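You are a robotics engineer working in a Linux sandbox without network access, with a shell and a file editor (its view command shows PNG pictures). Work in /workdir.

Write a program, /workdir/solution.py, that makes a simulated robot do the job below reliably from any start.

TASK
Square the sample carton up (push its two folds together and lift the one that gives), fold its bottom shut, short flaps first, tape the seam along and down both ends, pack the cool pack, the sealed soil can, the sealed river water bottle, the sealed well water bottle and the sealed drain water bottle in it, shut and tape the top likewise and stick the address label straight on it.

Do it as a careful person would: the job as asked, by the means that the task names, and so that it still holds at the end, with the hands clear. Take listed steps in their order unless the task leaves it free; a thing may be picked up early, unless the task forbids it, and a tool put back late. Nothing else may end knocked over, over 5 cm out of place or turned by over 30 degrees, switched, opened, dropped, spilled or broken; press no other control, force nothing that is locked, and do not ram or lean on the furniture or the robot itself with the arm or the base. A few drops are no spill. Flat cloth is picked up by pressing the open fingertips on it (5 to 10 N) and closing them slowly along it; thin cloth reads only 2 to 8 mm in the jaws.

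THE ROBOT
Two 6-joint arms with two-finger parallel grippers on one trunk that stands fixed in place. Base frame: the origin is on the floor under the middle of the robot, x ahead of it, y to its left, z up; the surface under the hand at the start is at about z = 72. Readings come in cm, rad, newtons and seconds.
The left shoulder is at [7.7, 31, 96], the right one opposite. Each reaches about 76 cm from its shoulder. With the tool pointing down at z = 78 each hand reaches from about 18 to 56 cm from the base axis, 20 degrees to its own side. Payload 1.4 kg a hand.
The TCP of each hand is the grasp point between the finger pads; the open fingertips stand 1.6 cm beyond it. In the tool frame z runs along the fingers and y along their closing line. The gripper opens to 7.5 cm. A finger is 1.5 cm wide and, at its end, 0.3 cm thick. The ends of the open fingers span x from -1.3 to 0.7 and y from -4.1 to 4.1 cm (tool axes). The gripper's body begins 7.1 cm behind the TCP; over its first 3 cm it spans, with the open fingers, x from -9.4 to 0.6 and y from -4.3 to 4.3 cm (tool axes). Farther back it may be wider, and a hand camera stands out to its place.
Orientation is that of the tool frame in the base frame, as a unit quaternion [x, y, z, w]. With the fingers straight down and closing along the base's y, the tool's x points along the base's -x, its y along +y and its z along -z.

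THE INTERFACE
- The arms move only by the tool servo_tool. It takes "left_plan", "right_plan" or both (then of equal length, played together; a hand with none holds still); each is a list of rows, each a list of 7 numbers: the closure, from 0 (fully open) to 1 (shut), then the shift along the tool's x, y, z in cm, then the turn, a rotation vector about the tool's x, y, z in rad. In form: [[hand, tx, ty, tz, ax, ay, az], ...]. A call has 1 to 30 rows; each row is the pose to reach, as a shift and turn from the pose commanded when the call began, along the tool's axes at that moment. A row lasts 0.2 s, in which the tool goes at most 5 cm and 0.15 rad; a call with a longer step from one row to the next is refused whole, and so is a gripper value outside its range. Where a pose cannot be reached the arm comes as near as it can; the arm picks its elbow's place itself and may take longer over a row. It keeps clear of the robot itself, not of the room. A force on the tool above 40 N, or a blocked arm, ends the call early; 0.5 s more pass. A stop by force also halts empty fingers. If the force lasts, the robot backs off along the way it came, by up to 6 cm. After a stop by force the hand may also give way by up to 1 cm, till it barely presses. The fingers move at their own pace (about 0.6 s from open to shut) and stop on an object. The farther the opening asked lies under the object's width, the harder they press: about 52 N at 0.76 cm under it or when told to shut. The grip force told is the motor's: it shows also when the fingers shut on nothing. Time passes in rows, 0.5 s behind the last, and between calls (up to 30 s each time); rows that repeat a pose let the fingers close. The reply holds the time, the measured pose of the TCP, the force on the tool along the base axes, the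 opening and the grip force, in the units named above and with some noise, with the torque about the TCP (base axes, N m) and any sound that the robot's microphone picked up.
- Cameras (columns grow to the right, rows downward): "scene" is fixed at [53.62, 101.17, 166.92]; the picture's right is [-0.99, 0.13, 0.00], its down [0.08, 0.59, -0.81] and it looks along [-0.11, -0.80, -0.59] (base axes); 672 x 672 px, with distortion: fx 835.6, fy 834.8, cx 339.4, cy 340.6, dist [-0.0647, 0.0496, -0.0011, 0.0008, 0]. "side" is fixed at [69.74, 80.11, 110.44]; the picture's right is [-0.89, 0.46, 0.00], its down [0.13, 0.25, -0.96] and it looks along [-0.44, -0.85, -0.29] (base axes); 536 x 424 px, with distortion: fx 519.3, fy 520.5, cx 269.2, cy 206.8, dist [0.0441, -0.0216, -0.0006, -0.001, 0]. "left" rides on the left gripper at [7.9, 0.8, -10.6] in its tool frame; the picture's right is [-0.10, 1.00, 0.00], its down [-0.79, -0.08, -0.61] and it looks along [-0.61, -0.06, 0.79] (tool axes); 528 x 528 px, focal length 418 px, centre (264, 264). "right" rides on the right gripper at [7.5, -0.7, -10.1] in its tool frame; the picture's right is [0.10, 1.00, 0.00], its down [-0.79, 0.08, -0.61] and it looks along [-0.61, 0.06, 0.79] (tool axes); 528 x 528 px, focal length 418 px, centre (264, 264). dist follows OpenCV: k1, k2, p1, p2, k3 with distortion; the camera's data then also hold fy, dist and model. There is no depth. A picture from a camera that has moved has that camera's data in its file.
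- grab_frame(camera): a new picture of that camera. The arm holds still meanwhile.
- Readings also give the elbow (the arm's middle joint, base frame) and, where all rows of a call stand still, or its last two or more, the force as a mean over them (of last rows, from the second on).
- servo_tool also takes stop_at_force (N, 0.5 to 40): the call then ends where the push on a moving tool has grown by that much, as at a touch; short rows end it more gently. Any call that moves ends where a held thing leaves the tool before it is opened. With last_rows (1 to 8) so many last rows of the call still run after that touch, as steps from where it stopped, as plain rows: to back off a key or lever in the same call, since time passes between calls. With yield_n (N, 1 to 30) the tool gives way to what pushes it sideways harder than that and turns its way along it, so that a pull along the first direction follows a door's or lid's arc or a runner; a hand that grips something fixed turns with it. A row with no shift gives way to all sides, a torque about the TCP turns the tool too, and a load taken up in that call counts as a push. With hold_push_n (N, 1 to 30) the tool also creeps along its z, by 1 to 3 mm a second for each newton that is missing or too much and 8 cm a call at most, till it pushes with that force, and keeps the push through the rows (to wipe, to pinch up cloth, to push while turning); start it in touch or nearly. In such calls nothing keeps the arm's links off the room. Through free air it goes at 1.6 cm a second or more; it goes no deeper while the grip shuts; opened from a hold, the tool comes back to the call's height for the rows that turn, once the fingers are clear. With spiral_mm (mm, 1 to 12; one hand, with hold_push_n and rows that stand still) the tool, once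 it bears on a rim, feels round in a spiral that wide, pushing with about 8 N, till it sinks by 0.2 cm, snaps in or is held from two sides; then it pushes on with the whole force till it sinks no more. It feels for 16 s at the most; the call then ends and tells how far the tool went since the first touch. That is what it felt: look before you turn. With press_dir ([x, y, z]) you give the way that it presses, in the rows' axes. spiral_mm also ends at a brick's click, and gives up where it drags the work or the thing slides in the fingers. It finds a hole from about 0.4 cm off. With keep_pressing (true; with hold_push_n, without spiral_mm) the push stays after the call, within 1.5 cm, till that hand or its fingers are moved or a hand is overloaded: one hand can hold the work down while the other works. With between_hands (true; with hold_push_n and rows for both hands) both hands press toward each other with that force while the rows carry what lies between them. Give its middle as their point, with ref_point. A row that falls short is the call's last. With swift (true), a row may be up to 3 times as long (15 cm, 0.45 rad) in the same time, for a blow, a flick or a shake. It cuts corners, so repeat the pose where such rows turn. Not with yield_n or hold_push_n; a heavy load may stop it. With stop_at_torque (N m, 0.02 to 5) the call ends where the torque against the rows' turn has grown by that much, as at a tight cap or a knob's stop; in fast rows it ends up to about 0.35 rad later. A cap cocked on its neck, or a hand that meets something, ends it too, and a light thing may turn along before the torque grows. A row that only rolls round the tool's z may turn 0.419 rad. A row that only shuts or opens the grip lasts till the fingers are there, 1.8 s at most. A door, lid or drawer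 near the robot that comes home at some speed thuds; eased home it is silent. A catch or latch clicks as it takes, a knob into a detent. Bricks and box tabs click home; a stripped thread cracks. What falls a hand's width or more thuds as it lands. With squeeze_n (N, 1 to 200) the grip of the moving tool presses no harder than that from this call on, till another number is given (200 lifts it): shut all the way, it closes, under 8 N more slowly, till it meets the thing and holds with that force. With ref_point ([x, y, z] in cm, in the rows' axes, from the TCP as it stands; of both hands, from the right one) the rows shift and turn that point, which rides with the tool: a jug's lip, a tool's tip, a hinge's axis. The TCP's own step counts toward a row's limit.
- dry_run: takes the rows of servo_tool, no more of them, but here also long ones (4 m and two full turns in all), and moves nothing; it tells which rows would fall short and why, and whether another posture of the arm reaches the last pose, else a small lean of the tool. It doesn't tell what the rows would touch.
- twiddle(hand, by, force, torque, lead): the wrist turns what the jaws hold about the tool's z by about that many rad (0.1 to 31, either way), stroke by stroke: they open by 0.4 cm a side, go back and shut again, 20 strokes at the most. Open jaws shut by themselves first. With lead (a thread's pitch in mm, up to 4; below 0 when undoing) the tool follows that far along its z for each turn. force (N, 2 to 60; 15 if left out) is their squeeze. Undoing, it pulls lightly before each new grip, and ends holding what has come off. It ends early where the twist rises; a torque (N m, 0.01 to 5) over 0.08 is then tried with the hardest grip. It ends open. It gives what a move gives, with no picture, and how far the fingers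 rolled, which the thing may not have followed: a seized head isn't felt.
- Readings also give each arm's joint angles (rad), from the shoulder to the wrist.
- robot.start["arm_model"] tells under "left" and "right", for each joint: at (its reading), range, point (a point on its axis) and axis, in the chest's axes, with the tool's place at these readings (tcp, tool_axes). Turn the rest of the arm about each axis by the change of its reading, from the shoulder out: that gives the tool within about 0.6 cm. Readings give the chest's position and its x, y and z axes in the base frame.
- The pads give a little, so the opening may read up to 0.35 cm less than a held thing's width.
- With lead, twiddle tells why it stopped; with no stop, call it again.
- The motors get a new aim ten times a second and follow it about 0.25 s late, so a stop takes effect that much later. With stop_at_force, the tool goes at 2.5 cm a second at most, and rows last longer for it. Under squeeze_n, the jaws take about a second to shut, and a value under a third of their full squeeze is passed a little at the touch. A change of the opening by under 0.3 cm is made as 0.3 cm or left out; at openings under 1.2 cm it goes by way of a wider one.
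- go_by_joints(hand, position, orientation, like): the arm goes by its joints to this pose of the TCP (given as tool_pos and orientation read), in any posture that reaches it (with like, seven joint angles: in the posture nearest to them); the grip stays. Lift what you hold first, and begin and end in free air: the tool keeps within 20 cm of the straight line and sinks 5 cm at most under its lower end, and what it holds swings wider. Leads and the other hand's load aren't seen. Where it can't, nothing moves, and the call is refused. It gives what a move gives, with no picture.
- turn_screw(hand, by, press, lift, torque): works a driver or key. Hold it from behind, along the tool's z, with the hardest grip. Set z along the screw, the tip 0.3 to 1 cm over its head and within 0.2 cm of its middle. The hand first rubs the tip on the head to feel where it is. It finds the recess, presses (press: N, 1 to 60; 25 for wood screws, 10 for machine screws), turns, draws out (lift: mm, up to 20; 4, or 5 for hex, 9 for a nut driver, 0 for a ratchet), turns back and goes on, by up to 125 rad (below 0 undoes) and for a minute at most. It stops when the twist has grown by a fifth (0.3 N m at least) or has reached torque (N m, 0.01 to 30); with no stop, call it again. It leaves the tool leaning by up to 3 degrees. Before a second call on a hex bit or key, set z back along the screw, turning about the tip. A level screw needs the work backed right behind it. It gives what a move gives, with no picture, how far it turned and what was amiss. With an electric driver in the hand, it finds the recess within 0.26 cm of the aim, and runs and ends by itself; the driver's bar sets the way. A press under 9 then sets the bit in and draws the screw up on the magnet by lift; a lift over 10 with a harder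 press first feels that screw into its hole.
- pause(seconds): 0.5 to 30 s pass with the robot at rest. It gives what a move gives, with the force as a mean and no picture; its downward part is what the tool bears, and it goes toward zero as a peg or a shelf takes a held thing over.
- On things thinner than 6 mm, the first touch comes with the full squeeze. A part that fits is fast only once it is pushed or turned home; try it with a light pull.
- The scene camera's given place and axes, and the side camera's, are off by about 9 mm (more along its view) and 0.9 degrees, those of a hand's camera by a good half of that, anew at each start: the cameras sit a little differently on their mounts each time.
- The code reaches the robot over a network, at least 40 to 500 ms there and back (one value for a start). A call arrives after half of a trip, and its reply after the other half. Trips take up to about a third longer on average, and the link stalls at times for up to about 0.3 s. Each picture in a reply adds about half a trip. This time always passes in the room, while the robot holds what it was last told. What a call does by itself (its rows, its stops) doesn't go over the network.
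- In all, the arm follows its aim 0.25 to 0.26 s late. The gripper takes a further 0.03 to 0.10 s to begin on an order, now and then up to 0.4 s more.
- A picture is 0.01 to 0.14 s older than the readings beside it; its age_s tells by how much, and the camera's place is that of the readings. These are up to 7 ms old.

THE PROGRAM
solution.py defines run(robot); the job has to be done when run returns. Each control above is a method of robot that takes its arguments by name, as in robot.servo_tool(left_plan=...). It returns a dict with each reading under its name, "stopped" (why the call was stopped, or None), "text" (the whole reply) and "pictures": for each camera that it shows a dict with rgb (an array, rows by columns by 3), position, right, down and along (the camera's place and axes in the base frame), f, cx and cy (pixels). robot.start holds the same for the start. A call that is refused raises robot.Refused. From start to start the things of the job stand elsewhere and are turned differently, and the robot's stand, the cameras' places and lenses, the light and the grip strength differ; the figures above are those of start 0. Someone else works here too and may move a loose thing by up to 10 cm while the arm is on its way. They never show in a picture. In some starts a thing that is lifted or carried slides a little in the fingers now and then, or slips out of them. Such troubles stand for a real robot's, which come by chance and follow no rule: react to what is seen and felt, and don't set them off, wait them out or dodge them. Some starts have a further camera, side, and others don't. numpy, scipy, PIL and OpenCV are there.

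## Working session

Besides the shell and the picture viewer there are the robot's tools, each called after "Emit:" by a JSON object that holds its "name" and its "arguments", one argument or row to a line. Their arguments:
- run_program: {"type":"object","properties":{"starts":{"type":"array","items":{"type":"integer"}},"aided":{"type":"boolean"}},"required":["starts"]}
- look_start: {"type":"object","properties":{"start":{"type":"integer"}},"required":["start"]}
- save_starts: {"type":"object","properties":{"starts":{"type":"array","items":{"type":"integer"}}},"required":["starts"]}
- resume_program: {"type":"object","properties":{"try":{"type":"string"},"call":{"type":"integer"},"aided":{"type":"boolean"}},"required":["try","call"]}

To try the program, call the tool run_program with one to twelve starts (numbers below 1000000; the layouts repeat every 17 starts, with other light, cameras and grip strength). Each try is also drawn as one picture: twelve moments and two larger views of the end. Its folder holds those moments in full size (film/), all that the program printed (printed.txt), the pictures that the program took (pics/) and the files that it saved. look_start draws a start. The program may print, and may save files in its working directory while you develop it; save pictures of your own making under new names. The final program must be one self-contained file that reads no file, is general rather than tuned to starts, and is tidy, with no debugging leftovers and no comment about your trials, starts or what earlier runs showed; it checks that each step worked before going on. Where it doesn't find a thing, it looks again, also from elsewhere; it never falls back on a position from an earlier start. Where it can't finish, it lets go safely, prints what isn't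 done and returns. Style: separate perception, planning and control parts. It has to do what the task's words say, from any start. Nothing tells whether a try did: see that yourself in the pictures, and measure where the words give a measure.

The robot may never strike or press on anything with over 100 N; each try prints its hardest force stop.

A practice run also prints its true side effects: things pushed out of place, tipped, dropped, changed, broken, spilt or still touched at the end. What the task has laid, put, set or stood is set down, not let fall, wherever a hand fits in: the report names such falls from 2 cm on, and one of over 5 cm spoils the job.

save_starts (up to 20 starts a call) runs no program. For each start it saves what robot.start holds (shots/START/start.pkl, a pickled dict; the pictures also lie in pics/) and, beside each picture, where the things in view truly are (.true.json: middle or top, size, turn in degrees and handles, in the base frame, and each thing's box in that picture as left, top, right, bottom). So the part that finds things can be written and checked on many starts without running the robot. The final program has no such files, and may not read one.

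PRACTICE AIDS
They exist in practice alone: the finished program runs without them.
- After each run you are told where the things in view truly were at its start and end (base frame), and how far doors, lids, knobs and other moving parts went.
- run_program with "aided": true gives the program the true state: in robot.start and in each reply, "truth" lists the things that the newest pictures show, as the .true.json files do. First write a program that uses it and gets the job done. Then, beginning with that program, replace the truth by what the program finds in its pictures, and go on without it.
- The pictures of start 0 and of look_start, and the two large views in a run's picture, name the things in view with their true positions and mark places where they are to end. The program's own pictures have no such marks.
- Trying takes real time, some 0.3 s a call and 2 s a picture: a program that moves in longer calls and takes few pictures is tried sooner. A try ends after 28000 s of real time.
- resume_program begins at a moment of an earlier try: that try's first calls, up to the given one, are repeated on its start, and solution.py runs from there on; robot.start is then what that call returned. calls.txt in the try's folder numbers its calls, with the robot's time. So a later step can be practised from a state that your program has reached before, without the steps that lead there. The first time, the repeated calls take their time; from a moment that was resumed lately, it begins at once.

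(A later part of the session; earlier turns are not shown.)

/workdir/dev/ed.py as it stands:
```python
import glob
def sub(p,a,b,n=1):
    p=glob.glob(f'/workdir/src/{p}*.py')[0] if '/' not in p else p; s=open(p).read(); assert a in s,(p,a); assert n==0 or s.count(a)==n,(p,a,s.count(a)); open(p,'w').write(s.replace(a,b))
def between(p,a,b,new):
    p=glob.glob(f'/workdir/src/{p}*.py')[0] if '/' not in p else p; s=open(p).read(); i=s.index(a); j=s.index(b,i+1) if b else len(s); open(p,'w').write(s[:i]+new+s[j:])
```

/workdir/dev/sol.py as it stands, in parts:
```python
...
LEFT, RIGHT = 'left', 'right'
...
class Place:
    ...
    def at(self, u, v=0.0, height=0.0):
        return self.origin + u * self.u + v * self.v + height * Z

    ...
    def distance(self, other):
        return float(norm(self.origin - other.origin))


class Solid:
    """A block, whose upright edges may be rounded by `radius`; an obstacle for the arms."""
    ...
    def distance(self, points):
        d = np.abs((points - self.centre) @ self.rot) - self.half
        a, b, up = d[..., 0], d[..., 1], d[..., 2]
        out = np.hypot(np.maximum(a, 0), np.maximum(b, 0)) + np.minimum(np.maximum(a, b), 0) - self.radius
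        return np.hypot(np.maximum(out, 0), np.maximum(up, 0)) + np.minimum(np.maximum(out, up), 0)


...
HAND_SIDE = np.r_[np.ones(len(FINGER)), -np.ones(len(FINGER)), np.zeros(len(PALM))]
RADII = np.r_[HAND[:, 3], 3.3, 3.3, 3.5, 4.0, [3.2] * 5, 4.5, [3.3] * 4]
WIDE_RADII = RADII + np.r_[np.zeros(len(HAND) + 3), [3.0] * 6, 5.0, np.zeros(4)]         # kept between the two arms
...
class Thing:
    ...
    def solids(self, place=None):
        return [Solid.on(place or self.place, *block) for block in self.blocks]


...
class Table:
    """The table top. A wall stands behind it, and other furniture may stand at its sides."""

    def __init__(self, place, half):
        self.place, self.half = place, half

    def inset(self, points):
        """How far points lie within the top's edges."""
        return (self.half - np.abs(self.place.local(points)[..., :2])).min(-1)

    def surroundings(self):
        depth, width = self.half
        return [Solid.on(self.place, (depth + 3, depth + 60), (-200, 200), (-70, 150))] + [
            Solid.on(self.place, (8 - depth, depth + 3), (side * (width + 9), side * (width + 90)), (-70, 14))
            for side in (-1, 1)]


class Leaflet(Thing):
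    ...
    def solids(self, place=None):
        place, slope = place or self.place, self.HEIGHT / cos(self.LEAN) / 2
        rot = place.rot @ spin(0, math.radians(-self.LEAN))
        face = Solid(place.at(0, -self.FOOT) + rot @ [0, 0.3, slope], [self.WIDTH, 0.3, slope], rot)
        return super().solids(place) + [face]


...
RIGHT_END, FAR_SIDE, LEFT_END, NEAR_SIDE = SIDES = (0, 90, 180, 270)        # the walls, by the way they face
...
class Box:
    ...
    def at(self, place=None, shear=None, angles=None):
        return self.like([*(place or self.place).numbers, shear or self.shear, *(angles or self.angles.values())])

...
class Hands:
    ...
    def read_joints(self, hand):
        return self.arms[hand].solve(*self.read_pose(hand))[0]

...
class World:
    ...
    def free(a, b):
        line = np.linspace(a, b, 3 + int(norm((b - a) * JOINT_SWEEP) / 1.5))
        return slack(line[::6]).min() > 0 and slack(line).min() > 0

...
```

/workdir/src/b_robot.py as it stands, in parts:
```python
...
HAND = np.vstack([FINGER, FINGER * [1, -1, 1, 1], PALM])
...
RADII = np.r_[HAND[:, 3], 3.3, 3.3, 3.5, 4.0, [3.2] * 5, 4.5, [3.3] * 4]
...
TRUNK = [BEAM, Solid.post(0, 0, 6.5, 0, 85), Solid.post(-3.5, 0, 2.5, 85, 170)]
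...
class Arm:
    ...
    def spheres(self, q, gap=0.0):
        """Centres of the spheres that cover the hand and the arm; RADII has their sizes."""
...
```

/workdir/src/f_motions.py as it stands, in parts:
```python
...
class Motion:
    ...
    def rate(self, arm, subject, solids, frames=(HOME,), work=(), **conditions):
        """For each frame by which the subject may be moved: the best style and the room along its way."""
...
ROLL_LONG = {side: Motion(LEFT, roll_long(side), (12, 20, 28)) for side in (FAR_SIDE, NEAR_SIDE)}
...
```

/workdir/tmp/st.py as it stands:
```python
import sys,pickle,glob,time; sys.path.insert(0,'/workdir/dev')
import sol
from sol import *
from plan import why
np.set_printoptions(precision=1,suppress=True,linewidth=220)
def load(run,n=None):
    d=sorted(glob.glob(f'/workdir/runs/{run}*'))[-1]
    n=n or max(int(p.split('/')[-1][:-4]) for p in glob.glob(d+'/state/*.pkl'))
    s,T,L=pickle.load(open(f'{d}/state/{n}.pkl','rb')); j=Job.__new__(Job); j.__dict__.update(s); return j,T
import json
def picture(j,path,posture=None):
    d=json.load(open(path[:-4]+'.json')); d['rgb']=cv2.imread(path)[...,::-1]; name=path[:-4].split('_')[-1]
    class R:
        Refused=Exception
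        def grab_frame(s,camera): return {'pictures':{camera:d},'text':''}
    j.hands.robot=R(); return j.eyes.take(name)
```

View /workdir/tmp/z.png

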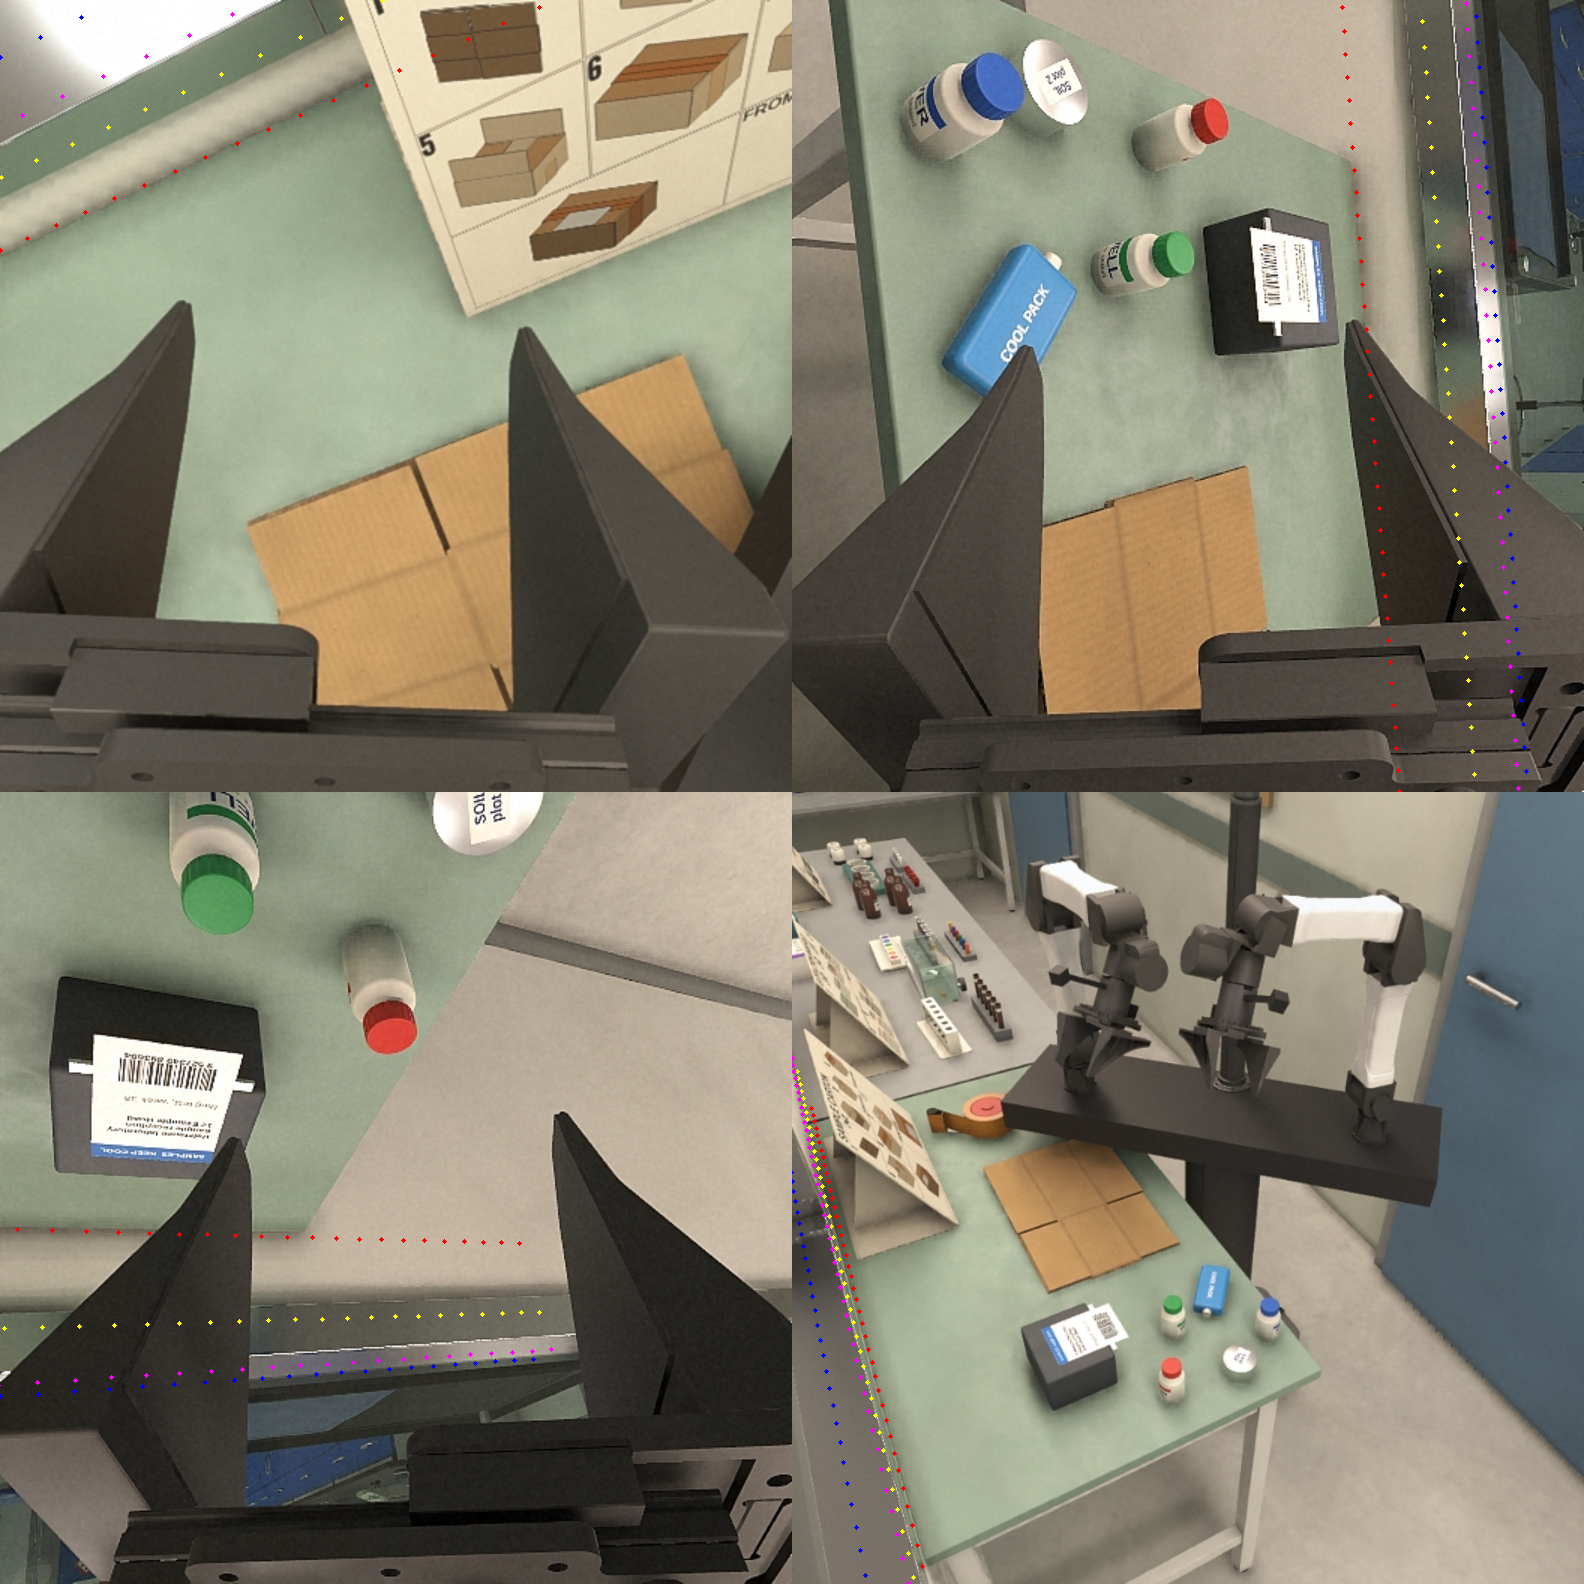

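```bash
cd /workdir/dev; python3 - <<'EOF'
from ed import *
sub('b_things','''A wall stands behind it, and other furniture may stand at its sides.''','''A wall with a sill stands behind it, and other furniture may stand at its sides.''')
sub('b_things','''        return [Solid.on(self.place, (depth + 3, depth + 60), (-200, 200), (-70, 150))] + [
''','''        return [Solid.on(self.place, (depth + 3, depth + 60), (-200, 200), (-70, 150)),
                Solid.on(self.place, (min(depth, 63 - depth) - 1, depth + 9), (-200, 200), (6, 15))] + [
''')
sub('b_robot','RADII = np.r_[HAND[:, 3], 3.3, 3.3, 3.5,','RADII = np.r_[HAND[:, 3], 3.3, 3.8, 3.5,')
EOF
cd ..; dev/build;  sed -n '/checkpoint .* 7 tape/,$p' runs/123_start20/log.txt | grep -n "   box\|Setback\|STOP\|checkpoint\|pinch_long\|finish_long\|trap" | cut -c1-230 | head -50; grep "^F " runs/123_start20/log.txt
```

```text
1:== checkpoint 365 7 tape the bottom  cpu=4 t=872
17:   box  [ 41.8 -19.1 -59.9  91.4   1.    0.5   1.    0.2] err [ 0.8 -1.2  0.1  3.2  1.   0.5  1.   0.2] (np.float64(0.9517426273458445), 2)
31:   box  [ 38.2 -19.5 -60.3  91.3  -1.1  -0.1   0.1   0.2] err [ 0.6 -0.6 -0.3 -0.4  0.2  0.4  0.7 -0.9] (np.float64(1.0460526315789473), 2)
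33:== checkpoint 395 8 turn the box over  cpu=2 t=943
146:   box  [ 38.4 -19.5 -61.   92.5  -1.8  -1.2  -0.6  -0.8] err [ 0.8 -0.6 -1.   0.8 -0.5 -0.7  0.  -1.9] (np.float64(0.9601063829787234), 2)
148:== checkpoint 512 9 pack the samples  cpu=9 t=1231
173:   box  [ 38.4 -19.8 -60.7  92.    0.5   0.5  55.4   0.2] err [ 0.7 -0.9 -0.7  0.3  1.8  1.  -1.9 -0.9] (np.float64(1.0723270440251573), 2)
198:   box  [ 38.4 -19.8 -60.8  92.2  56.6  -2.6  55.3   2.9] err [ 0.7 -0.8 -0.8  0.7  1.4 -2.1 -1.9  1.8] (np.float64(1.0385674931129476), 2)
200:== checkpoint 547 10 fold the short top flaps  cpu=2 t=1300
202:#550 trap_shorts:2865 R 33,-16,93 e0.1,-0.2,-0.1 a0 g0.0 
203:#551 trap_shorts:2866 R 33,-16,84 e0.5,-0.7,-0.5 a2 g0.0 F0,0,-4 
205:#552 trap_shorts:2867 R 33,-16,82 e0.5,-0.6,-0.9 a2 g0.0 F0,0,-8 
207:#553 trap_shorts:2869 R 33,-16,82 e0.5,-0.6,-0.9 a2 g0.0 F0,0,-6 
208:#554 pinch_long:2840 L 39,-3,88 e-0.1,0.0,-0.3 a1 g4.5 
209:#555 pinch_long:2841 L 41,-8,88 e0.1,0.0,0.0 a0 g4.5 
210:#556 pinch_long:2842 L 41,-8,88 e0.2,0.1,-0.0 a1 g0.2 
211:#557 trap_shorts:2872 L 38,-10,86 e0.1,0.1,0.2 a1 g0.2 F0,0,-4 
213:#558 trap_shorts:2873 R 33,-16,95 e0.2,-0.2,-0.3 a1 g0.0 
215:#559 finish_long:2854 L 37,-10,85 e0.1,0.1,0.3 a0 g0.2 F0,0,-4 
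217:#560 finish_long:2855 L 38,-10,87 e0.1,0.1,0.0 a0 g0.2 
219:#561 finish_long:2856 L 38,-10,87 e0.1,0.0,0.1 a0 g2.5 
221:#562 finish_long:2857 L 35,-4,87 e0.0,0.1,-0.3 a0 g2.5 
222:#563 pinch_long:2840 L 24,-11,88 e1.0,0.3,-0.1 a3 g4.4 
223:#564 pinch_long:2840 L 24,-11,88 e-0.5,-0.4,0.2 a2 g4.4 
224:#565 pinch_long:2841 L 27,-16,88 e-3.8,4.7,0.2 a2 g4.4 STOP left hand out of reach, approached as far as the arm can left hand out of reach, approached as far as the arm can: row 1 (row 1: the arm would meet the robot's body; 
225:Setback while trying to fold the long top flaps: left hand out of reach, approached as far as the arm can
234:   box  [ 38.  -19.3 -60.4  92.3  89.8  28.4  88.2  -2.3] err [ 0.5 -0.7 -0.4  0.5  8.8  1.   0.5 -0.9] (np.float64(0.96875), 2)
235:Setback while trying to fold the long top flaps: no room for the hand
242:   box  [ 38.2 -19.3 -61.1  92.4  90.2  27.9  91.   -3.1] err [ 0.8 -0.7 -1.1  0.6  9.2  0.5  3.3 -1.7] (np.float64(0.9691516709511568), 2)
243:#588 pinch_long:2840 L 24,-10,88 e0.6,0.2,0.5 a2 g4.4 STOP left hand out of reach, approached as far as the arm can left hand out of reach, approached as far as the arm can: row 23 (row 23: the arm would meet the robot's body;
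244:Setback while trying to fold the long top flaps: left hand out of reach, approached as far as the arm can
245:#590 let_go:3264 L 24,-10,89 e-0.0,-0.0,-0.0 a0 g4.4 | R 30,-29,110 e0.0,-0.1,0.0 a0 g7.5 STOP left hand out of reach, approached as far as the arm can left hand out of reach, approached as far as the arm can: row 1 (row 1: th
247:#592 withdraw:2297 L 24,-10,89 e0.0,0.0,-0.0 a0 g6.0 STOP left hand out of reach, approached as far as the arm can left hand out of reach, approached as far as the arm can: row 1 (row 1: the arm would meet the robot's body; s
248:Setback while trying to fold the long top flaps: left hand out of reach, approached as far as the arm can
250:== checkpoint 592 10 fold the long top flaps FAILED cpu=1 t=1395
251:#594 let_go:3264 L 24,-10,89 e-0.0,0.0,-0.0 a0 g6.0 | R 30,-29,110 e-0.3,-0.1,-0.2 a1 g7.5 STOP left hand out of reach, approached as far as the arm can left hand out of reach, approached as far as the arm can: row 1 (row 1: t
253:#596 withdraw:2297 L 24,-10,89 e-0.0,-0.0,-0.0 a0 g7.5 STOP left hand out of reach, approached as far as the arm can left hand out of reach, approached as far as the arm can: row 1 (row 1: the arm would meet the robot's body; 
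255:== checkpoint 596 end t=1398
F [  41.5    0.  -117. ] W [ 40. -20. -60.] gun [ -1.8 -51.4 353.4] [  1.4 -48.  325.7]
```

```bash
cd /workdir; sed -n '/^def trunk_clearance/,$p' src/b_robot.py; cat > tmp/t4.py <<'EOF'
from st import *
run='123_start20'; j,T=load(run,547); w=j.world
fr=pickle.load(open(f'/workdir/runs/{run}/free.pkl','rb'))
arm=j.arms[LEFT]
def show(q,gap,tag):
    S=arm.spheres(q,gap); d=np.array([s.distance(S)-RADII for s in TRUNK]); a,k=np.unravel_index(d.argmin(),d.shape)
    print(tag,'solid',a,'sphere',k,k-len(HAND),round(d.min(),2),S[k],RADII[k],np.degrees(q))
for h,qc,qr,drag,where in fr[-22:]:
    if h==LEFT: show(qc,4.5,where+' cmd'); show(qr,4.5,where+' read')
j,T=load(run,596); show(j.hands.read_joints(LEFT),6,'end'); print(np.degrees(arm.offset))
box=w.carton; print(ROLL_LONG[NEAR_SIDE].rate(arm,box,w.solids(box)),ROLL_LONG[NEAR_SIDE].rate(arm,box.at(j.work),w.solids(box)))
EOF
cd tmp; python3 t4.py; cd ..;  sed -n '/^class Motion/,/^def [a-z_]*(/p;/^def on_long_flap/,/^def [a-z_]*(/p;/^ROLL_LONG/,/^$/p' src/f_motions.py
```

```text
def trunk_clearance(spheres):
    outer = len(HAND) + 6
    return np.minimum(clearance(spheres, RADII, TRUNK),
                      clearance(spheres[..., :outer, :], RADII[:outer], SHOULDERS))


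finish_long:2856 cmd solid 0 sphere 59 13 12.44 [  8.4  26.4 100.7] 3.3 [ 56.9  26.1 126.6 -36.6 102.3 -35.7]
finish_long:2856 read solid 0 sphere 42 -4 12.39 [25.7 -0.6 97.1] 3.3 [ 57.1  26.7 127.1 -37.1 102.9 -36.1]
finish_long:2857 cmd solid 0 sphere 28 -18 9.85 [26.9 -0.1 87.7] 1.7 [ 56.3  16.3 143.9 -43.7 101.8 -36.2]
finish_long:2857 read solid 0 sphere 28 -18 9.77 [26.9 -0.2 87.4] 1.7 [ 56.5  17.1 143.3 -43.1 102.3 -36.3]
pinch_long:2840 cmd solid 0 sphere 45 -1 0.93 [17.1  3.8 87.5] 1.9 [ 66.6   9.7 138.2 -26.9  93.2   2.4]
pinch_long:2840 read solid 0 sphere 45 -1 1.25 [18.2  4.5 86.9] 1.9 [ 65.7  10.9 138.6 -28.1  94.7  -1.2]
pinch_long:2840 cmd solid 0 sphere 45 -1 0.88 [16.3  3.6 87.7] 1.9 [ 67.1   9.1 138.2 -26.1  92.4   4.4]
pinch_long:2840 read solid 0 sphere 45 -1 0.55 [16.8  3.8 87.2] 1.9 [ 66.6  10.2 138.3 -27.   92.8   3.2]
let_go:3264 cmd solid 0 sphere 45 -1 0.51 [16.1  3.5 87.4] 1.9 [ 66.8  10.2 137.7 -25.8  91.2   5.6]
let_go:3264 read solid 0 sphere 45 -1 0.43 [15.9  3.6 87.3] 1.9 [ 67.1  10.2 137.8 -25.4  91.8   6. ]
withdraw:2297 cmd solid 0 sphere 45 -1 0.51 [16.1  3.5 87.4] 1.9 [ 66.8  10.2 137.7 -25.8  91.2   5.6]
withdraw:2297 read solid 0 sphere 45 -1 0.43 [15.8  3.6 87.3] 1.9 [ 67.1  10.2 137.8 -25.5  91.4   6.1]
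withdraw:2305 cmd solid 0 sphere 45 -1 2.68 [13.9  7.4 89.6] 1.9 [ 67.9  -3.  145.4 -20.3  92.2   6.1]
withdraw:2305 read solid 0 sphere 45 -1 3.14 [14.   6.9 90. ] 1.9 [ 68.1  -3.  144.3 -20.   91.9   6.4]
withdraw:2305 cmd solid 0 sphere 45 -1 9.2 [14.   7.1 96.1] 1.9 [ 67.9 -11.4 135.6  -3.1  92.2   6.1]
withdraw:2305 read solid 0 sphere 45 -1 9.2 [14.   7.2 96.1] 1.9 [ 67.8 -11.5 135.7  -2.9  91.4   6.2]
park:2282 cmd solid 0 sphere 59 13 12.98 [  7.7  31.2 101.3] 3.3 [-35.6   1.4  75.8  67.3  89.1  -4. ]
park:2282 read solid 0 sphere 59 13 12.98 [  7.8  31.3 101.3] 3.3 [-35.2   1.9  75.5  67.6  89.3  -3.2]
let_go:3264 cmd solid 0 sphere 59 13 12.98 [  7.7  31.2 101.3] 3.3 [-35.6   1.4  75.8  67.3  89.1  -4. ]
let_go:3264 read solid 0 sphere 59 13 12.98 [  7.8  31.3 101.3] 3.3 [-35.3   2.   75.3  67.7  89.3  -3.3]
withdraw:2297 cmd solid 0 sphere 59 13 12.98 [  7.7  31.2 101.3] 3.3 [-35.6   1.4  75.8  67.3  89.1  -4. ]
withdraw:2297 read solid 0 sphere 59 13 12.98 [  7.8  31.3 101.3] 3.3 [-35.2   2.   75.3  67.7  89.5  -3.2]
end solid 0 sphere 45 -1 1.09 [17.   4.6 87.7] 1.9 [ 68.7   8.8 138.4 -24.8  99.2  -1.1]
[ 0.7 -1.3  0.6 -4.1  0.3  3.5]
([(28,)], array([-0.9])) ([(28,)], array([-0.2]))
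class Motion:
    """A step of one hand. way(subject, *style) gives its targets; the styles come best first.

    An awkward style counts as having little room, so it is used only where no other will do.
    """

    def __init__(self, hand, way, *choices, awkward=lambda *style: False):
        self.hand, self.way, self.styles = hand, way, list(itertools.product(*choices))
        self.most_room = np.array([0.8 if awkward(*style) else 9.0 for style in self.styles])

    def rate(self, arm, subject, solids, frames=(HOME,), work=(), **conditions):
        """For each frame by which the subject may be moved: the best style and the room along its way."""
        ways = [self.way(subject, *style) for style in self.styles]
        pos, rot, gap = (np.array([[getattr(target, part) for target in way] for way in ways])
                         for part in ('pos', 'rot', 'gap'))
        rooms = np.tile(1.5 + room_at_work(pos, rot, gap, work).min(-1) if work else self.most_room, (len(frames), 1))
        fit = rooms[0] > min(1.5, rooms.max() - 0.5) if work else rooms[0] > 0
        origins = np.array([frame.origin for frame in frames])[:, None, None]
        axes = np.array([frame.rot for frame in frames])[:, None, None]
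        for batch in np.array_split(np.arange(len(frames)), min(len(frames), 1 + len(frames) * pos.size // 30000)):
            poses = origins[batch] + apply(axes[batch], pos[fit] - HOME.origin), axes[batch] @ rot[fit]
            cells = np.ix_(batch, fit)
            rooms[cells] = np.minimum(rooms[cells], ease(arm, *poses, gap[fit], solids, **conditions).min(-1))
        best = (np.minimum(rooms, 3) - 0.4 * np.linspace(0, 1, len(ways)) - 99 * ~fit).argmax(-1)
        return [self.styles[index] for index in best], rooms[np.arange(len(frames)), best]

    def sweep(self, subject, style):
        """The spheres of the hand along its way."""
        centres = np.vstack([hand_spheres(target.pos, target.rot, target.gap) for target in self.way(subject, *style)])
        return np.c_[centres, np.resize(HAND[:, 3], len(centres))]


def finger(side, gap):
def on_long_flap(box, side, angle, dip=10, inward=2.5):
    """The hand that pinches a long flap at its left end and turns with it."""
    sign = 1 if side == FAR_SIDE else -1
    point = box.on_flap(side, angle, 5.8, sign * (HALF_LENGTH - 0.35 - inward))[0]
    return Target.tip(point, turn(box.place.u, sign * angle) @ box.place.aim(0, dip), 0)


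def long_fold(box):
ROLL_LONG = {side: Motion(LEFT, roll_long(side), (12, 20, 28)) for side in (FAR_SIDE, NEAR_SIDE)}
SHUT_LONG = {LEFT: Motion(LEFT, shut_long(FAR_SIDE), (0,), (55, 48, 40)),
             RIGHT: Motion(RIGHT, shut_long(NEAR_SIDE), (145, 130, 110), (38, 46))}
```

```bash
cd /workdir; for d in runs/123* runs/109*; do echo $d $(stat -c %y $d/sol_copy.py $d/state/*.pkl $d/log.txt $d/film.png | cut -c12-19 | sort | sed -n '1p;2p;$p'); done; ls -la --time-style=full-iso runs/123_start20/state | cut -c30-70; nproc; cat tmp/plan.py tmp/p4.py
```

```text
runs/123_start17 00:00:00 17:22:30 17:26:41
runs/123_start18 00:00:00 17:22:30 17:25:21
runs/123_start20 00:00:00 17:22:29 17:35:09
runs/123_start22 00:00:00 17:22:29 17:27:07
runs/109_start14 00:00:00 14:59:39 15:12:15
runs/109_start2 00:00:00 14:59:39 15:12:39
runs/109_start4 00:00:00 14:59:39 15:21:36
runs/109_start7 00:00:00 14:59:39 15:08:29

96 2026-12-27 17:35:09.881859080 +0000 .
96 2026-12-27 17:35:39.941860348 +0000 ..
39 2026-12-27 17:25:20.388166005 +0000 12
86 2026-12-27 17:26:01.777717179 +0000 16
49 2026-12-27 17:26:21.539326913 +0000 18
43 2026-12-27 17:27:32.677876256 +0000 24
77 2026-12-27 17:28:11.158042819 +0000 27
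03 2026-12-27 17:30:42.858783263 +0000 36
44 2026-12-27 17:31:21.525849448 +0000 39
71 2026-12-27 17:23:33.875820151 +0000 45
75 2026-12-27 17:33:33.230588733 +0000 51
83 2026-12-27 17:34:14.034092668 +0000 54
90 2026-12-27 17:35:07.572277361 +0000 59
25 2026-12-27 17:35:09.884989105 +0000 59
31 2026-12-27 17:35:09.884989105 +0000 in
2
import sys,glob,pickle,time; sys.path.insert(0,'/workdir/dev')
from sol import *
np.set_printoptions(precision=1,suppress=True,linewidth=220)
short=lambda n:n.replace('sample ','').replace('sealed ','').replace('red ','').replace('carton leaflet','leaflet')
ARMS={h:Arm(h) for h in HANDS}
def world_of(n):
    T={short(k):v for k,v in pickle.load(open(glob.glob(f'/workdir/runs/05[23]_start{n}/data.pkl')[0],'rb'))[2].items()}; w=World()
    for t in w.things():
        if t.name in T: t.place=Place(*T[t.name]['centre'][:2],T[t.name]['yaw'])
    tb=Place(*w.gun.place.origin[:2],round((w.gun.place.yaw-10)/45)*45).moved(8.35,35); w.table=Table(tb,np.array([32,55])); w.leaflet.place=tb.moved(20.1,-25.4,-90)
    return w
def why(h,t,solids=(),work=(),other=None,held=None,tag=''):
    arm=ARMS[h]; q,lee=arm.solve(t.pos,t.rot); S=arm.spheres(q,t.gap); o,r=S[PAST_TIP],RADII[PAST_TIP]; d={'ik':20*lee,'trunk':trunk_clearance(S)-1.5,'table':((o[:,2]-r-72)/TAPER).min()}
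    if len(solids): d['solids']=clearance(S,RADII,solids)
    if len(work):
        m=np.array([(s.distance(o)-r)/TAPER for s in work]); i,k=np.unravel_index(m.argmin(),m.shape); k=PAST_TIP[k]; d[f'work{i}@{HAND[k,:3] if k<len(HAND) else k}']=m.min()
    if other is not None: d['other']=separation(S,RADII,*other)
    d['all']=room_left(arm,q,t.gap,solids,other,() if held is None else held)
    print('   ',tag,{k:round(float(v),1) for k,v in d.items() if v<3},np.degrees(q).round())
from plan import *
res={}
for n in map(int,sys.argv[1:]):
    w=world_of(n); w.gun_home=w.gun.place; t0=time.time(); arm=ARMS[RIGHT]
    def stage():
        g=staging_places(w,arm)
        if not g: print(n,'no staging',end=' '); return
        try: hold,path=plan_gun_shift(w,arm,*g)
        except Setback as e: print(n,e,end=' '); return
        w.gun.place=path[-1]
        print(n,'t%.0f gun'%(time.time()-t0),GUN_HOLDS.index(hold),path[-1].numbers-path[0].numbers,'%.1f %.1f'%(room_at_gun(arm,hold,path,w.solids(w.gun)).min(),room_to_lift(arm,path[-1:],w.solids(w.gun))[0]),end=' '); return 1
    staged=stage()
    t0=time.time(); P=plan_work(w,ARMS); t1=time.time()
    try:
        F,W,zone=plan_layout(w,ARMS); L=Box(F.moved(DRIFT),TUBE_SHEAR,True); H=plan_holding(w,ARMS,W); r=plan_raising(ARMS,L,H[0],w.fixtures()); s=plan_slide(w,ARMS,slide_path(w,F),w.fixtures()); s=(0,s and round(norm(s[LEFT][0].pos-s[RIGHT][0].pos)))
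        print('t%.0f %.0f'%(t1-t0,time.time()-t1),len(P),'%.1f'%P[0][0],'W',W.numbers,'H',H[0].numbers,'%.1f'%H[1],'F',F.moved(8).numbers,'sq',[(m.rate(ARMS[m.hand],F,w.fixtures())[0][0],round(m.rate(ARMS[m.hand],F,w.fixtures())[1][0],1).item()) for m in (STOP_FOLD,LIFT_FOLD)],'up %.1f'%r[0],r[1:3],r[3].place.yaw,'slide',s[1:],len(in_the_way(w,zone))); res[n]=(F,W,zone,w.gun.place)
        if not staged: w.carton=Box(W,90); w.items=[]; stage(); print()
    except Setback as e: print(e,len(P),P and (P[0][0],P[0][1].numbers))
    pickle.dump(res,open(f'lay_{sys.argv[1]}.pkl','wb'))
```

```bash
cd /workdir; sed -n '/^def finger/,$p' src/f_motions.py
```

```text
def finger(side, gap):
    """The end of one open finger, in the tool frame."""
    return TIP + side * gap / 2 * Y


# Squaring up. The subject is the flat carton's place.

def stop_fold(flat, dip, head):
    return [Target.tip(flat.at(FLAT_ENDS[0] + u, 0, height), flat.aim(head, dip, head / 2 - 90), 0)
            for u, height in ((-2.4, 4), (-1.6, 0))]


def fold_arc(flat, angle, radius):
    return flat.at(HALF_LENGTH + radius * cos(angle), 0, radius * sin(angle))


def prising(flat, angle, rot):
    """The fingertips on the lifted fold, pushing it toward the other fold as hard as the creases need."""
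    point = fold_arc(flat, angle, 15.9) + 0.4 * Z
    force = np.interp(angle, (10, 22, 38, 60, 110), (16, 13, 10, 6.5, 4))
    return Target.tip(point, rot).pushing(force * unit(flat.at(FLAT_ENDS[0]) - point))


def lift_fold(flat, dip, head):
    points = [flat.at(FLAT_ENDS[1] + 2, 0, height) for height in (4, 0)]
    points += [fold_arc(flat, angle, 15.8) for angle in (0, 55, 110)] + [fold_arc(flat, 40, 21)]
    return [Target.tip(point, flat.aim(180 - head, dip, 90 - head / 2), 0) for point in points]


STOP_FOLD = Motion(LEFT, stop_fold, (46, 52, 60), (15, 0, 30, 42, -20, -35), awkward=lambda dip, head: dip > 55)
LIFT_FOLD = Motion(RIGHT, lift_fold, (46, 52, 60), (15, 0, 30, 42, 55, 68), awkward=lambda dip, head: max(dip, head) > 54)

# Standing up. The fingers fork the upper wall's flap, the lower one lifts it, then both pinch it.

FORK_DEPTH = 3.8


def raised_flap(box, tilt, dip, skew, roll, slack=0.0):
    """The hand at the flap while the tube is tipped up about its far end; the flap's edge lies over the lower finger."""
    rise, reach, slant = 2 * HALF_WIDTH * sin(box.shear), box.middle + FLAT_SIDE, max(0, dip - tilt)
    edge = box.place.at(1.4 * HALF_WIDTH * cos(box.shear), box.middle - reach * cos(tilt) + rise * sin(tilt),
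                        reach * sin(tilt) + rise * cos(tilt))
    depth, rot = FORK_DEPTH - slant / 60, turn(box.place.u, -dip) @ box.place.aim(90 + skew, 0, roll)
    gap = min(FULL_GAP, 0.9 + 1.25 * depth * sin(slant) / cos(slant) + 1.3 * slack)
    return Target.tip(edge + depth * rot[:, 2], rot, gap, finger(np.sign(roll), gap - 2 * slack - 0.4))


def hanging_tilt(box):
    """The tilt at which the box hangs in balance from its flap."""
    return 56 if box.on_flaps else 45


def fork_flap(box, dip, skew, roll):
    under = raised_flap(box, 0, dip, skew, roll, slack=1.3)
    lifts = [raised_flap(box, tilt, max(dip, tilt), skew, roll) for tilt in np.linspace(0, hanging_tilt(box) - 8, 5)]
    return [under.backed(5.5).raised(4), under.backed(5.5), under] + lifts


def lying_like(box):
    """The lying tube that would become this standing one if it were tipped up on the spot."""
    foot = box.place.world(-HALF_WIDTH * heading(box.shear))
    return Box(Place(*foot[:2], box.place.yaw).moved(v=-box.middle), box.shear, True, box.on_flaps)


def carry_stages(lying, standing):
    """The tube's places, tilts and heights while it is carried to where it shall stand, and set down leaning."""
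    goal, hanging = lying_like(standing).place, hanging_tilt(lying)
    stages = (0, 0, -8, 0), (0.1, 1.5, -4, 1.5), (0.55, 1.5, 4, 1.5), (1, 0, 13, 1.4), (1, 0, 16, 0), (1, 0, 79 - hanging, 0)
    return [(lying.at(lying.place.toward(goal, share).moved(v=-back)), hanging + tilt, height)
            for share, back, tilt, height in stages]


def carry_tube(lying, standing, skew, roll):
    """While the tube hangs, its flap bends a little."""
    return [raised_flap(box, tilt, tilt + 4 * height, skew, roll).opened(0).raised(height)
            for box, tilt, height in carry_stages(lying, standing)]


def raise_box(boxes, dip, skew, roll):
    """From the first of the boxes, which lies, to the second, which stands."""
    return fork_flap(boxes[0], dip, skew, roll) + carry_tube(*boxes, skew, roll)


FORK_STYLES = (35, 48, 60), (0, 25, -25), (90, -90)
FORK_FLAP = {hand: Motion(hand, fork_flap, *FORK_STYLES) for hand in HANDS}
RAISE_BOX = {hand: Motion(hand, raise_box, *FORK_STYLES) for hand in HANDS}

# Folding. The subject is the standing box.

END = {LEFT: LEFT_END, RIGHT: RIGHT_END}
OUTWARD = {LEFT: -1, RIGHT: 1}
TUBE_SHEAR = 52                          # about where the squared tube comes to rest when it is let go
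PINCH_HOVER = 5.5


def pinch_end(box, hand):
    """A short flap between the fingers. The two hands stand askew, so that a push squares the tube."""
    place, sign = box.place, OUTWARD[hand]
    point = place.at(sign * HALF_LENGTH, 0, box.top + 5.4) + (2 * sign + 1.5) * heading(place.yaw + box.shear)
    return Target.tip(point, place.aim(box.shear, 54), 0)


def in_fork(box, angle):
    """The left hand's outer finger on its short flap, whose edge stays between the fingers, and the way to push."""
    point, push = box.on_flap(LEFT_END, angle, 6.1, 0.5, 0.2)
    gap, tilt = np.interp(angle, (10, 22, 34, 46), (0, 2.5, 3.5, 3.8)), np.interp(angle, (22, 70), (0, 15))
    return Target.tip(point, turn(box.place.v, -tilt) @ box.place.aim(90, 55), gap, finger(1, gap)), push


def leave_fork(box):
    return [in_fork(box, angle)[0].opened(3.8).raised(up) for angle, up in ((45, 0.5), (30, 7))]


def hold_square(hand):
    def way(box):
        pinches = [pinch_end(box.at(shear=TUBE_SHEAR), hand), pinch_end(box, hand)]
        fork = [in_fork(box, angle)[0] for angle in (22, 70)] + leave_fork(box)
        return [pinches[0].opened(5).backed(PINCH_HOVER)] + pinches + (fork if hand == LEFT else [])
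    return way


def on_short_flap(box, hand, angle, head, roll, radius=6.2):
    """The shut fingertips on a short flap, and the way to push."""
    point, push = box.on_flap(END[hand], angle, radius, proud=0.5)
    rot = box.place.aim(END[hand] + 180 - OUTWARD[hand] * head, np.interp(angle, (0, 90, 110), (48, 66, 72)), roll)
    return Target.tip(point, rot, 0), push


def fold_short(hand):
    return lambda box, head, roll: [on_short_flap(box, hand, angle, head, roll)[0] for angle in (-20, 45, 108)]


def back_wall(hand):
    def way(box, head, dip, roll):
        sign = OUTWARD[hand]
        rot = box.place.aim(END[hand] + 180 - sign * head, dip, roll)
        return [Target.tip(box.place.at(sign * (HALF_LENGTH + off), 0, box.top - 2.2 + up), rot, 0)
                for off, up in ((4, 2), (0.5, 0))]
    return way


HOLD_SQUARE = {hand: Motion(hand, hold_square(hand)) for hand in HANDS}
FOLD_SHORT = {hand: Motion(hand, fold_short(hand), (0, 20, 40, 55, 70), (0, 30, -30, 60, -60)) for hand in HANDS}
BACK_WALL = {hand: Motion(hand, back_wall(hand), (0, 25, 50, 70), (28, 40, 55), (0, 60, -60)) for hand in HANDS}

SKI = np.array([-4.95, 0, -1.2])         # the middle of the fingers' slanted edge


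def ski(box, head, lean):
    """The fingers' slanted edge comes down across both short flaps."""
    rot = turn(box.place.u, lean) @ box.place.aim(head, 90 + 31.6)
    return [Target.tip(box.place.at(0, -2.6, box.top + height), rot, 0, SKI) for height in (10, -0.7)]


def on_long_flap(box, side, angle, dip=10, inward=2.5):
    """The hand that pinches a long flap at its left end and turns with it."""
    sign = 1 if side == FAR_SIDE else -1
    point = box.on_flap(side, angle, 5.8, sign * (HALF_LENGTH - 0.35 - inward))[0]
    return Target.tip(point, turn(box.place.u, sign * angle) @ box.place.aim(0, dip), 0)


def long_fold(box):
    """How far the long flaps are rolled; on the lower box the wrist comes to the robot's body sooner."""
    return 74 if box.on_flaps else 60


def roll_long(side):
    return lambda box, dip: [on_long_flap(box, side, 0, dip, -3).opened(4.5)] + [
        on_long_flap(box, side, angle, dip) for angle in (0, 40, long_fold(box))]


def over_long_flap(box, side, angle, head, dip):
    """A fingertip on a long flap, and the way to push. The hand grows steeper, and so stiffer, as the flap sinks.

    On the far flap the hand is open and rolled, so that its other finger comes down on the near flap last.
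    """
    along, gap, roll = (6, 5.6, np.interp(angle, (50, 90), (-45, 0))) if side == FAR_SIDE else (3, 0, 0)
    point, push = box.on_flap(side, angle, 5.9, along, 0.4)
    rot = box.place.aim(head, np.interp(angle, (15, 90), (min(dip, 42), dip)), roll)
    return Target.tip(point, rot, gap, finger(1, gap)), push


def shut_long(side):
    return lambda box, *style: [over_long_flap(box, side, angle, *style)[0] for angle in (15, 90)]


SKI_ON = Motion(RIGHT, ski, (0, 180), (0, 8, 15))
ROLL_LONG = {side: Motion(LEFT, roll_long(side), (12, 20, 28)) for side in (FAR_SIDE, NEAR_SIDE)}
SHUT_LONG = {LEFT: Motion(LEFT, shut_long(FAR_SIDE), (0,), (55, 48, 40)),
             RIGHT: Motion(RIGHT, shut_long(NEAR_SIDE), (145, 130, 110), (38, 46))}


def reach_in(box):
    """The farthest poses for packing."""
    return [Target.tip(box.place.at(u, 0, height + lift), box.place.aim(0, dip), 5)
            for u, height, dip in ((0, 1, 90), (-9.2, 6.8, 100)) for lift in (0, 19)]


REACH_IN = Motion(RIGHT, reach_in)

# Taping, from the right end to the left.

GUN_GRIP = Target([-5.2, -1.7, -0.6], aim(0, 75, 180), 4.4)         # in the gun's frame
HANDLE_WIDTH, BLADE_WAY = 2.2, 137


def handle_hold(rot):
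    """A hold on the handle, as near to the roll as the fingers' heels allow; none if they don't."""
    holds = [Target(GUN_GRIP.pos - back * X, rot, GUN_GRIP.gap) for back in range(9)]
    roll = Solid.post(*ROLL[:2], 5.35, -GUN_MID, GUN_MID)
    return [hold for hold in holds if clearance(hand_spheres(hold.pos, rot, hold.gap), HAND[:, 3], [roll]) > 0.8][:1]


# Holds for sliding the gun on the table: by the handle, or by the roller with the blade between the fingers.
GUN_HOLDS = [hold for dip, rolls in ((90, (0,)), (75, (0, 180)), (60, (0,))) for head in (0, 180) for roll in rolls
             for hold in handle_hold(aim(head, dip, roll))] + [
    Target.tip(ROLLER + 1.7 * heading(BLADE_WAY) - 0.2 * Z, aim(BLADE_WAY, dip, 180), 2 * ROLLER_RADIUS + 2.2)
    for dip in (110, 100, 90, 80, 70)]
TAPE_DOWN = 4.7
START_LEAN, EDGE_LEAN, END_LEAN, CUT_LEAN = 10, 78, 54, 34
END_U = HALF_LENGTH + BOARD / 2
ROLLER_U = END_U + ROLLER_RADIUS
HANDOVER_U = 3.5                         # from here on the tape holds the flaps


def in_hand(grip, points):
    return (points - grip.pos) @ grip.rot


HELD_ROLLER = in_hand(GUN_GRIP, ROLLER)
HELD_GUN = Load(4.0, in_hand(GUN_GRIP, 2.5 * X), np.c_[in_hand(GUN_GRIP, GUN_SPHERES[:, :3]), GUN_SPHERES[:, 3]])


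def on_gun(place, hold):
    return Target(place.world(hold.pos + GUN_MID * Z), place.rot @ hold.rot, hold.gap)


def roller_at(box, u, height, force=ZERO, lean=None):
    """The hand when the roller's middle is here, over the seam; the handle leans the way it goes."""
    if lean is None:
        lean = np.interp(u, (-9, HANDOVER_U), (np.interp(height, (-TAPE_DOWN, -1), (END_LEAN, EDGE_LEAN)), START_LEAN))
    axes = box.place.rot @ np.array([sin(lean) * X - cos(lean) * Z, cos(lean) * X + sin(lean) * Z, -Y]).T
    target = Target.tip(box.place.at(u, 0, box.top + height), axes @ GUN_GRIP.rot, 0, HELD_ROLLER)
    return target.pushing(box.place.rot @ force, at=HELD_ROLLER)


def tape_seam(box):
    return [roller_at(box, *stop) for stop in (
        (ROLLER_U + 3, -TAPE_DOWN), (ROLLER_U, 4), (HANDOVER_U, 1), (-2, 1), (-7, 1), (-ROLLER_U, 1),
        (-ROLLER_U, -2), (-ROLLER_U, -TAPE_DOWN), (-ROLLER_U - 1, -TAPE_DOWN, ZERO, CUT_LEAN))]


def taping_spheres(arm, box):
    """The right arm and the gun on their way beyond the handover."""
    way = tape_seam(box)[2:]
    pos, rot = np.array([target.pos for target in way]), np.array([target.rot for target in way])
    gun = pos[:, None] + HELD_GUN.spheres[:, :3] @ np.swapaxes(rot, -1, -2)
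    centres = np.concatenate([arm.spheres(arm.solve(pos, rot)[0], HANDLE_WIDTH), gun], 1)
    return centres.reshape(-1, 3), np.tile(np.r_[WIDE_RADII, HELD_GUN.spheres[:, 3]], len(way))


def pin_down(box, u, head, dip, roll):
    return [Target.tip(box.place.at(u, 5.8, box.top + height), box.place.aim(head, dip, roll), 0) for height in (4, 0)]


TAPE_SEAM = Motion(RIGHT, tape_seam)
PIN_DOWN = Motion(LEFT, pin_down, (-4.5, -6, -7.5), (-50, -35, -20), (35, 26), (-40, 0, -80))

# Turning over. The box is taken between a fingertip on each end wall, beside its centre of mass, and swings onto
# its far wall. From there it is raised by a flap.

SWING = (-4.0, 11.85), (0.0, 17.7), (1.2, 12.35)                    # the fingertips' way, as (v, height)


def after_swing(place):
    return Box(place.moved(v=SWING[-1][0] + 1.3), 90, lying=True, on_flaps=False)


def pivot(place, hand, v, height, head, dip, roll):
    sign = OUTWARD[hand]
    rot = place.aim(END[hand] + 180 - sign * head, dip, sign * roll)
    return Target.tip(place.at(sign * (END_U + 0.3), v, height), rot, 0)


def turn_over(hand):
    return lambda box, *style: [pivot(box.place, hand, *stop, *style).shifted(OUTWARD[hand] * off * box.place.u)
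                                for stop, off in zip(SWING, (3, 0, 0))]


def swing_of(box):
    """The space that the box takes while it is turned over."""
    return [Solid.on(box.place, (-END_U, END_U), (-15, 14), (0, 30))]


TURN_OVER = {hand: Motion(hand, turn_over(hand), (0, 20, 35, 50, 65), (22, 30, 45, 55), (0, 30, 60, 90, -60))
             for hand in HANDS}

# Labelling. The left hand holds the label's free end between an upper and a lower finger.

LABEL_FREE = 9.8                         # how far the label reaches beyond the fingertips
LABEL_V = 3.5                            # its place beside the seam


def on_label(along, point, dip, skew, roll):
    return Target.tip(point, turn(along.v, dip) @ along.aim(skew, 0, roll), 0)


def peel_label(feeder, dip, skew, roll):
    along = feeder.moved(yaw=90)
    grip = on_label(along, along.at(LABEL_LENGTH / 2 - LABEL_FREE, 0, LABEL_HEIGHT - 0.2), dip, skew, roll)
    return [grip.backed(4).opened(3), grip.opened(3)] + [grip.shifted(up * Z - back * along.u) for back, up in ((9, 7), (8, 14))]


def laying_label(box, angle, skew, roll):
    """The hand when the label slopes at this angle from where its far end belongs."""
    point = box.place.at(LABEL_LENGTH / 2 - LABEL_FREE * cos(angle), LABEL_V, box.top + LABEL_FREE * sin(angle))
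    return on_label(box.place, point, 34, skew, roll)


def lay_label(box, skew, roll):
    high, low = laying_label(box, 45, skew, roll), laying_label(box, 7, skew, roll)
    return [high.raised(6), high, low, low.shifted(-5 * box.place.u)]


def label_load(skew, roll):
    hand = on_label(HOME, ZERO, 0, skew, roll)
    points = grid((3, 6, 8.5), (-2.3, 2.3), (0,)) @ spin(1, 0.15).T
    return Load(0.02, TIP, np.c_[in_hand(hand, points), np.full(len(points), 1.8)])


def dab_label(box, head, dip, roll):
    return [Target.tip(box.place.at(u, LABEL_V, box.top), box.place.aim(head, dip, roll), 0) for u in (4, 0.4, -4)]


LABEL_HOLDS = list(itertools.product((0, 15, -15, 30, -30), (-90, 90)))
DAB_LABEL = Motion(RIGHT, dab_label, (135, 110, 160, 85), (62, 72, 50), (0, 45, -45))
```

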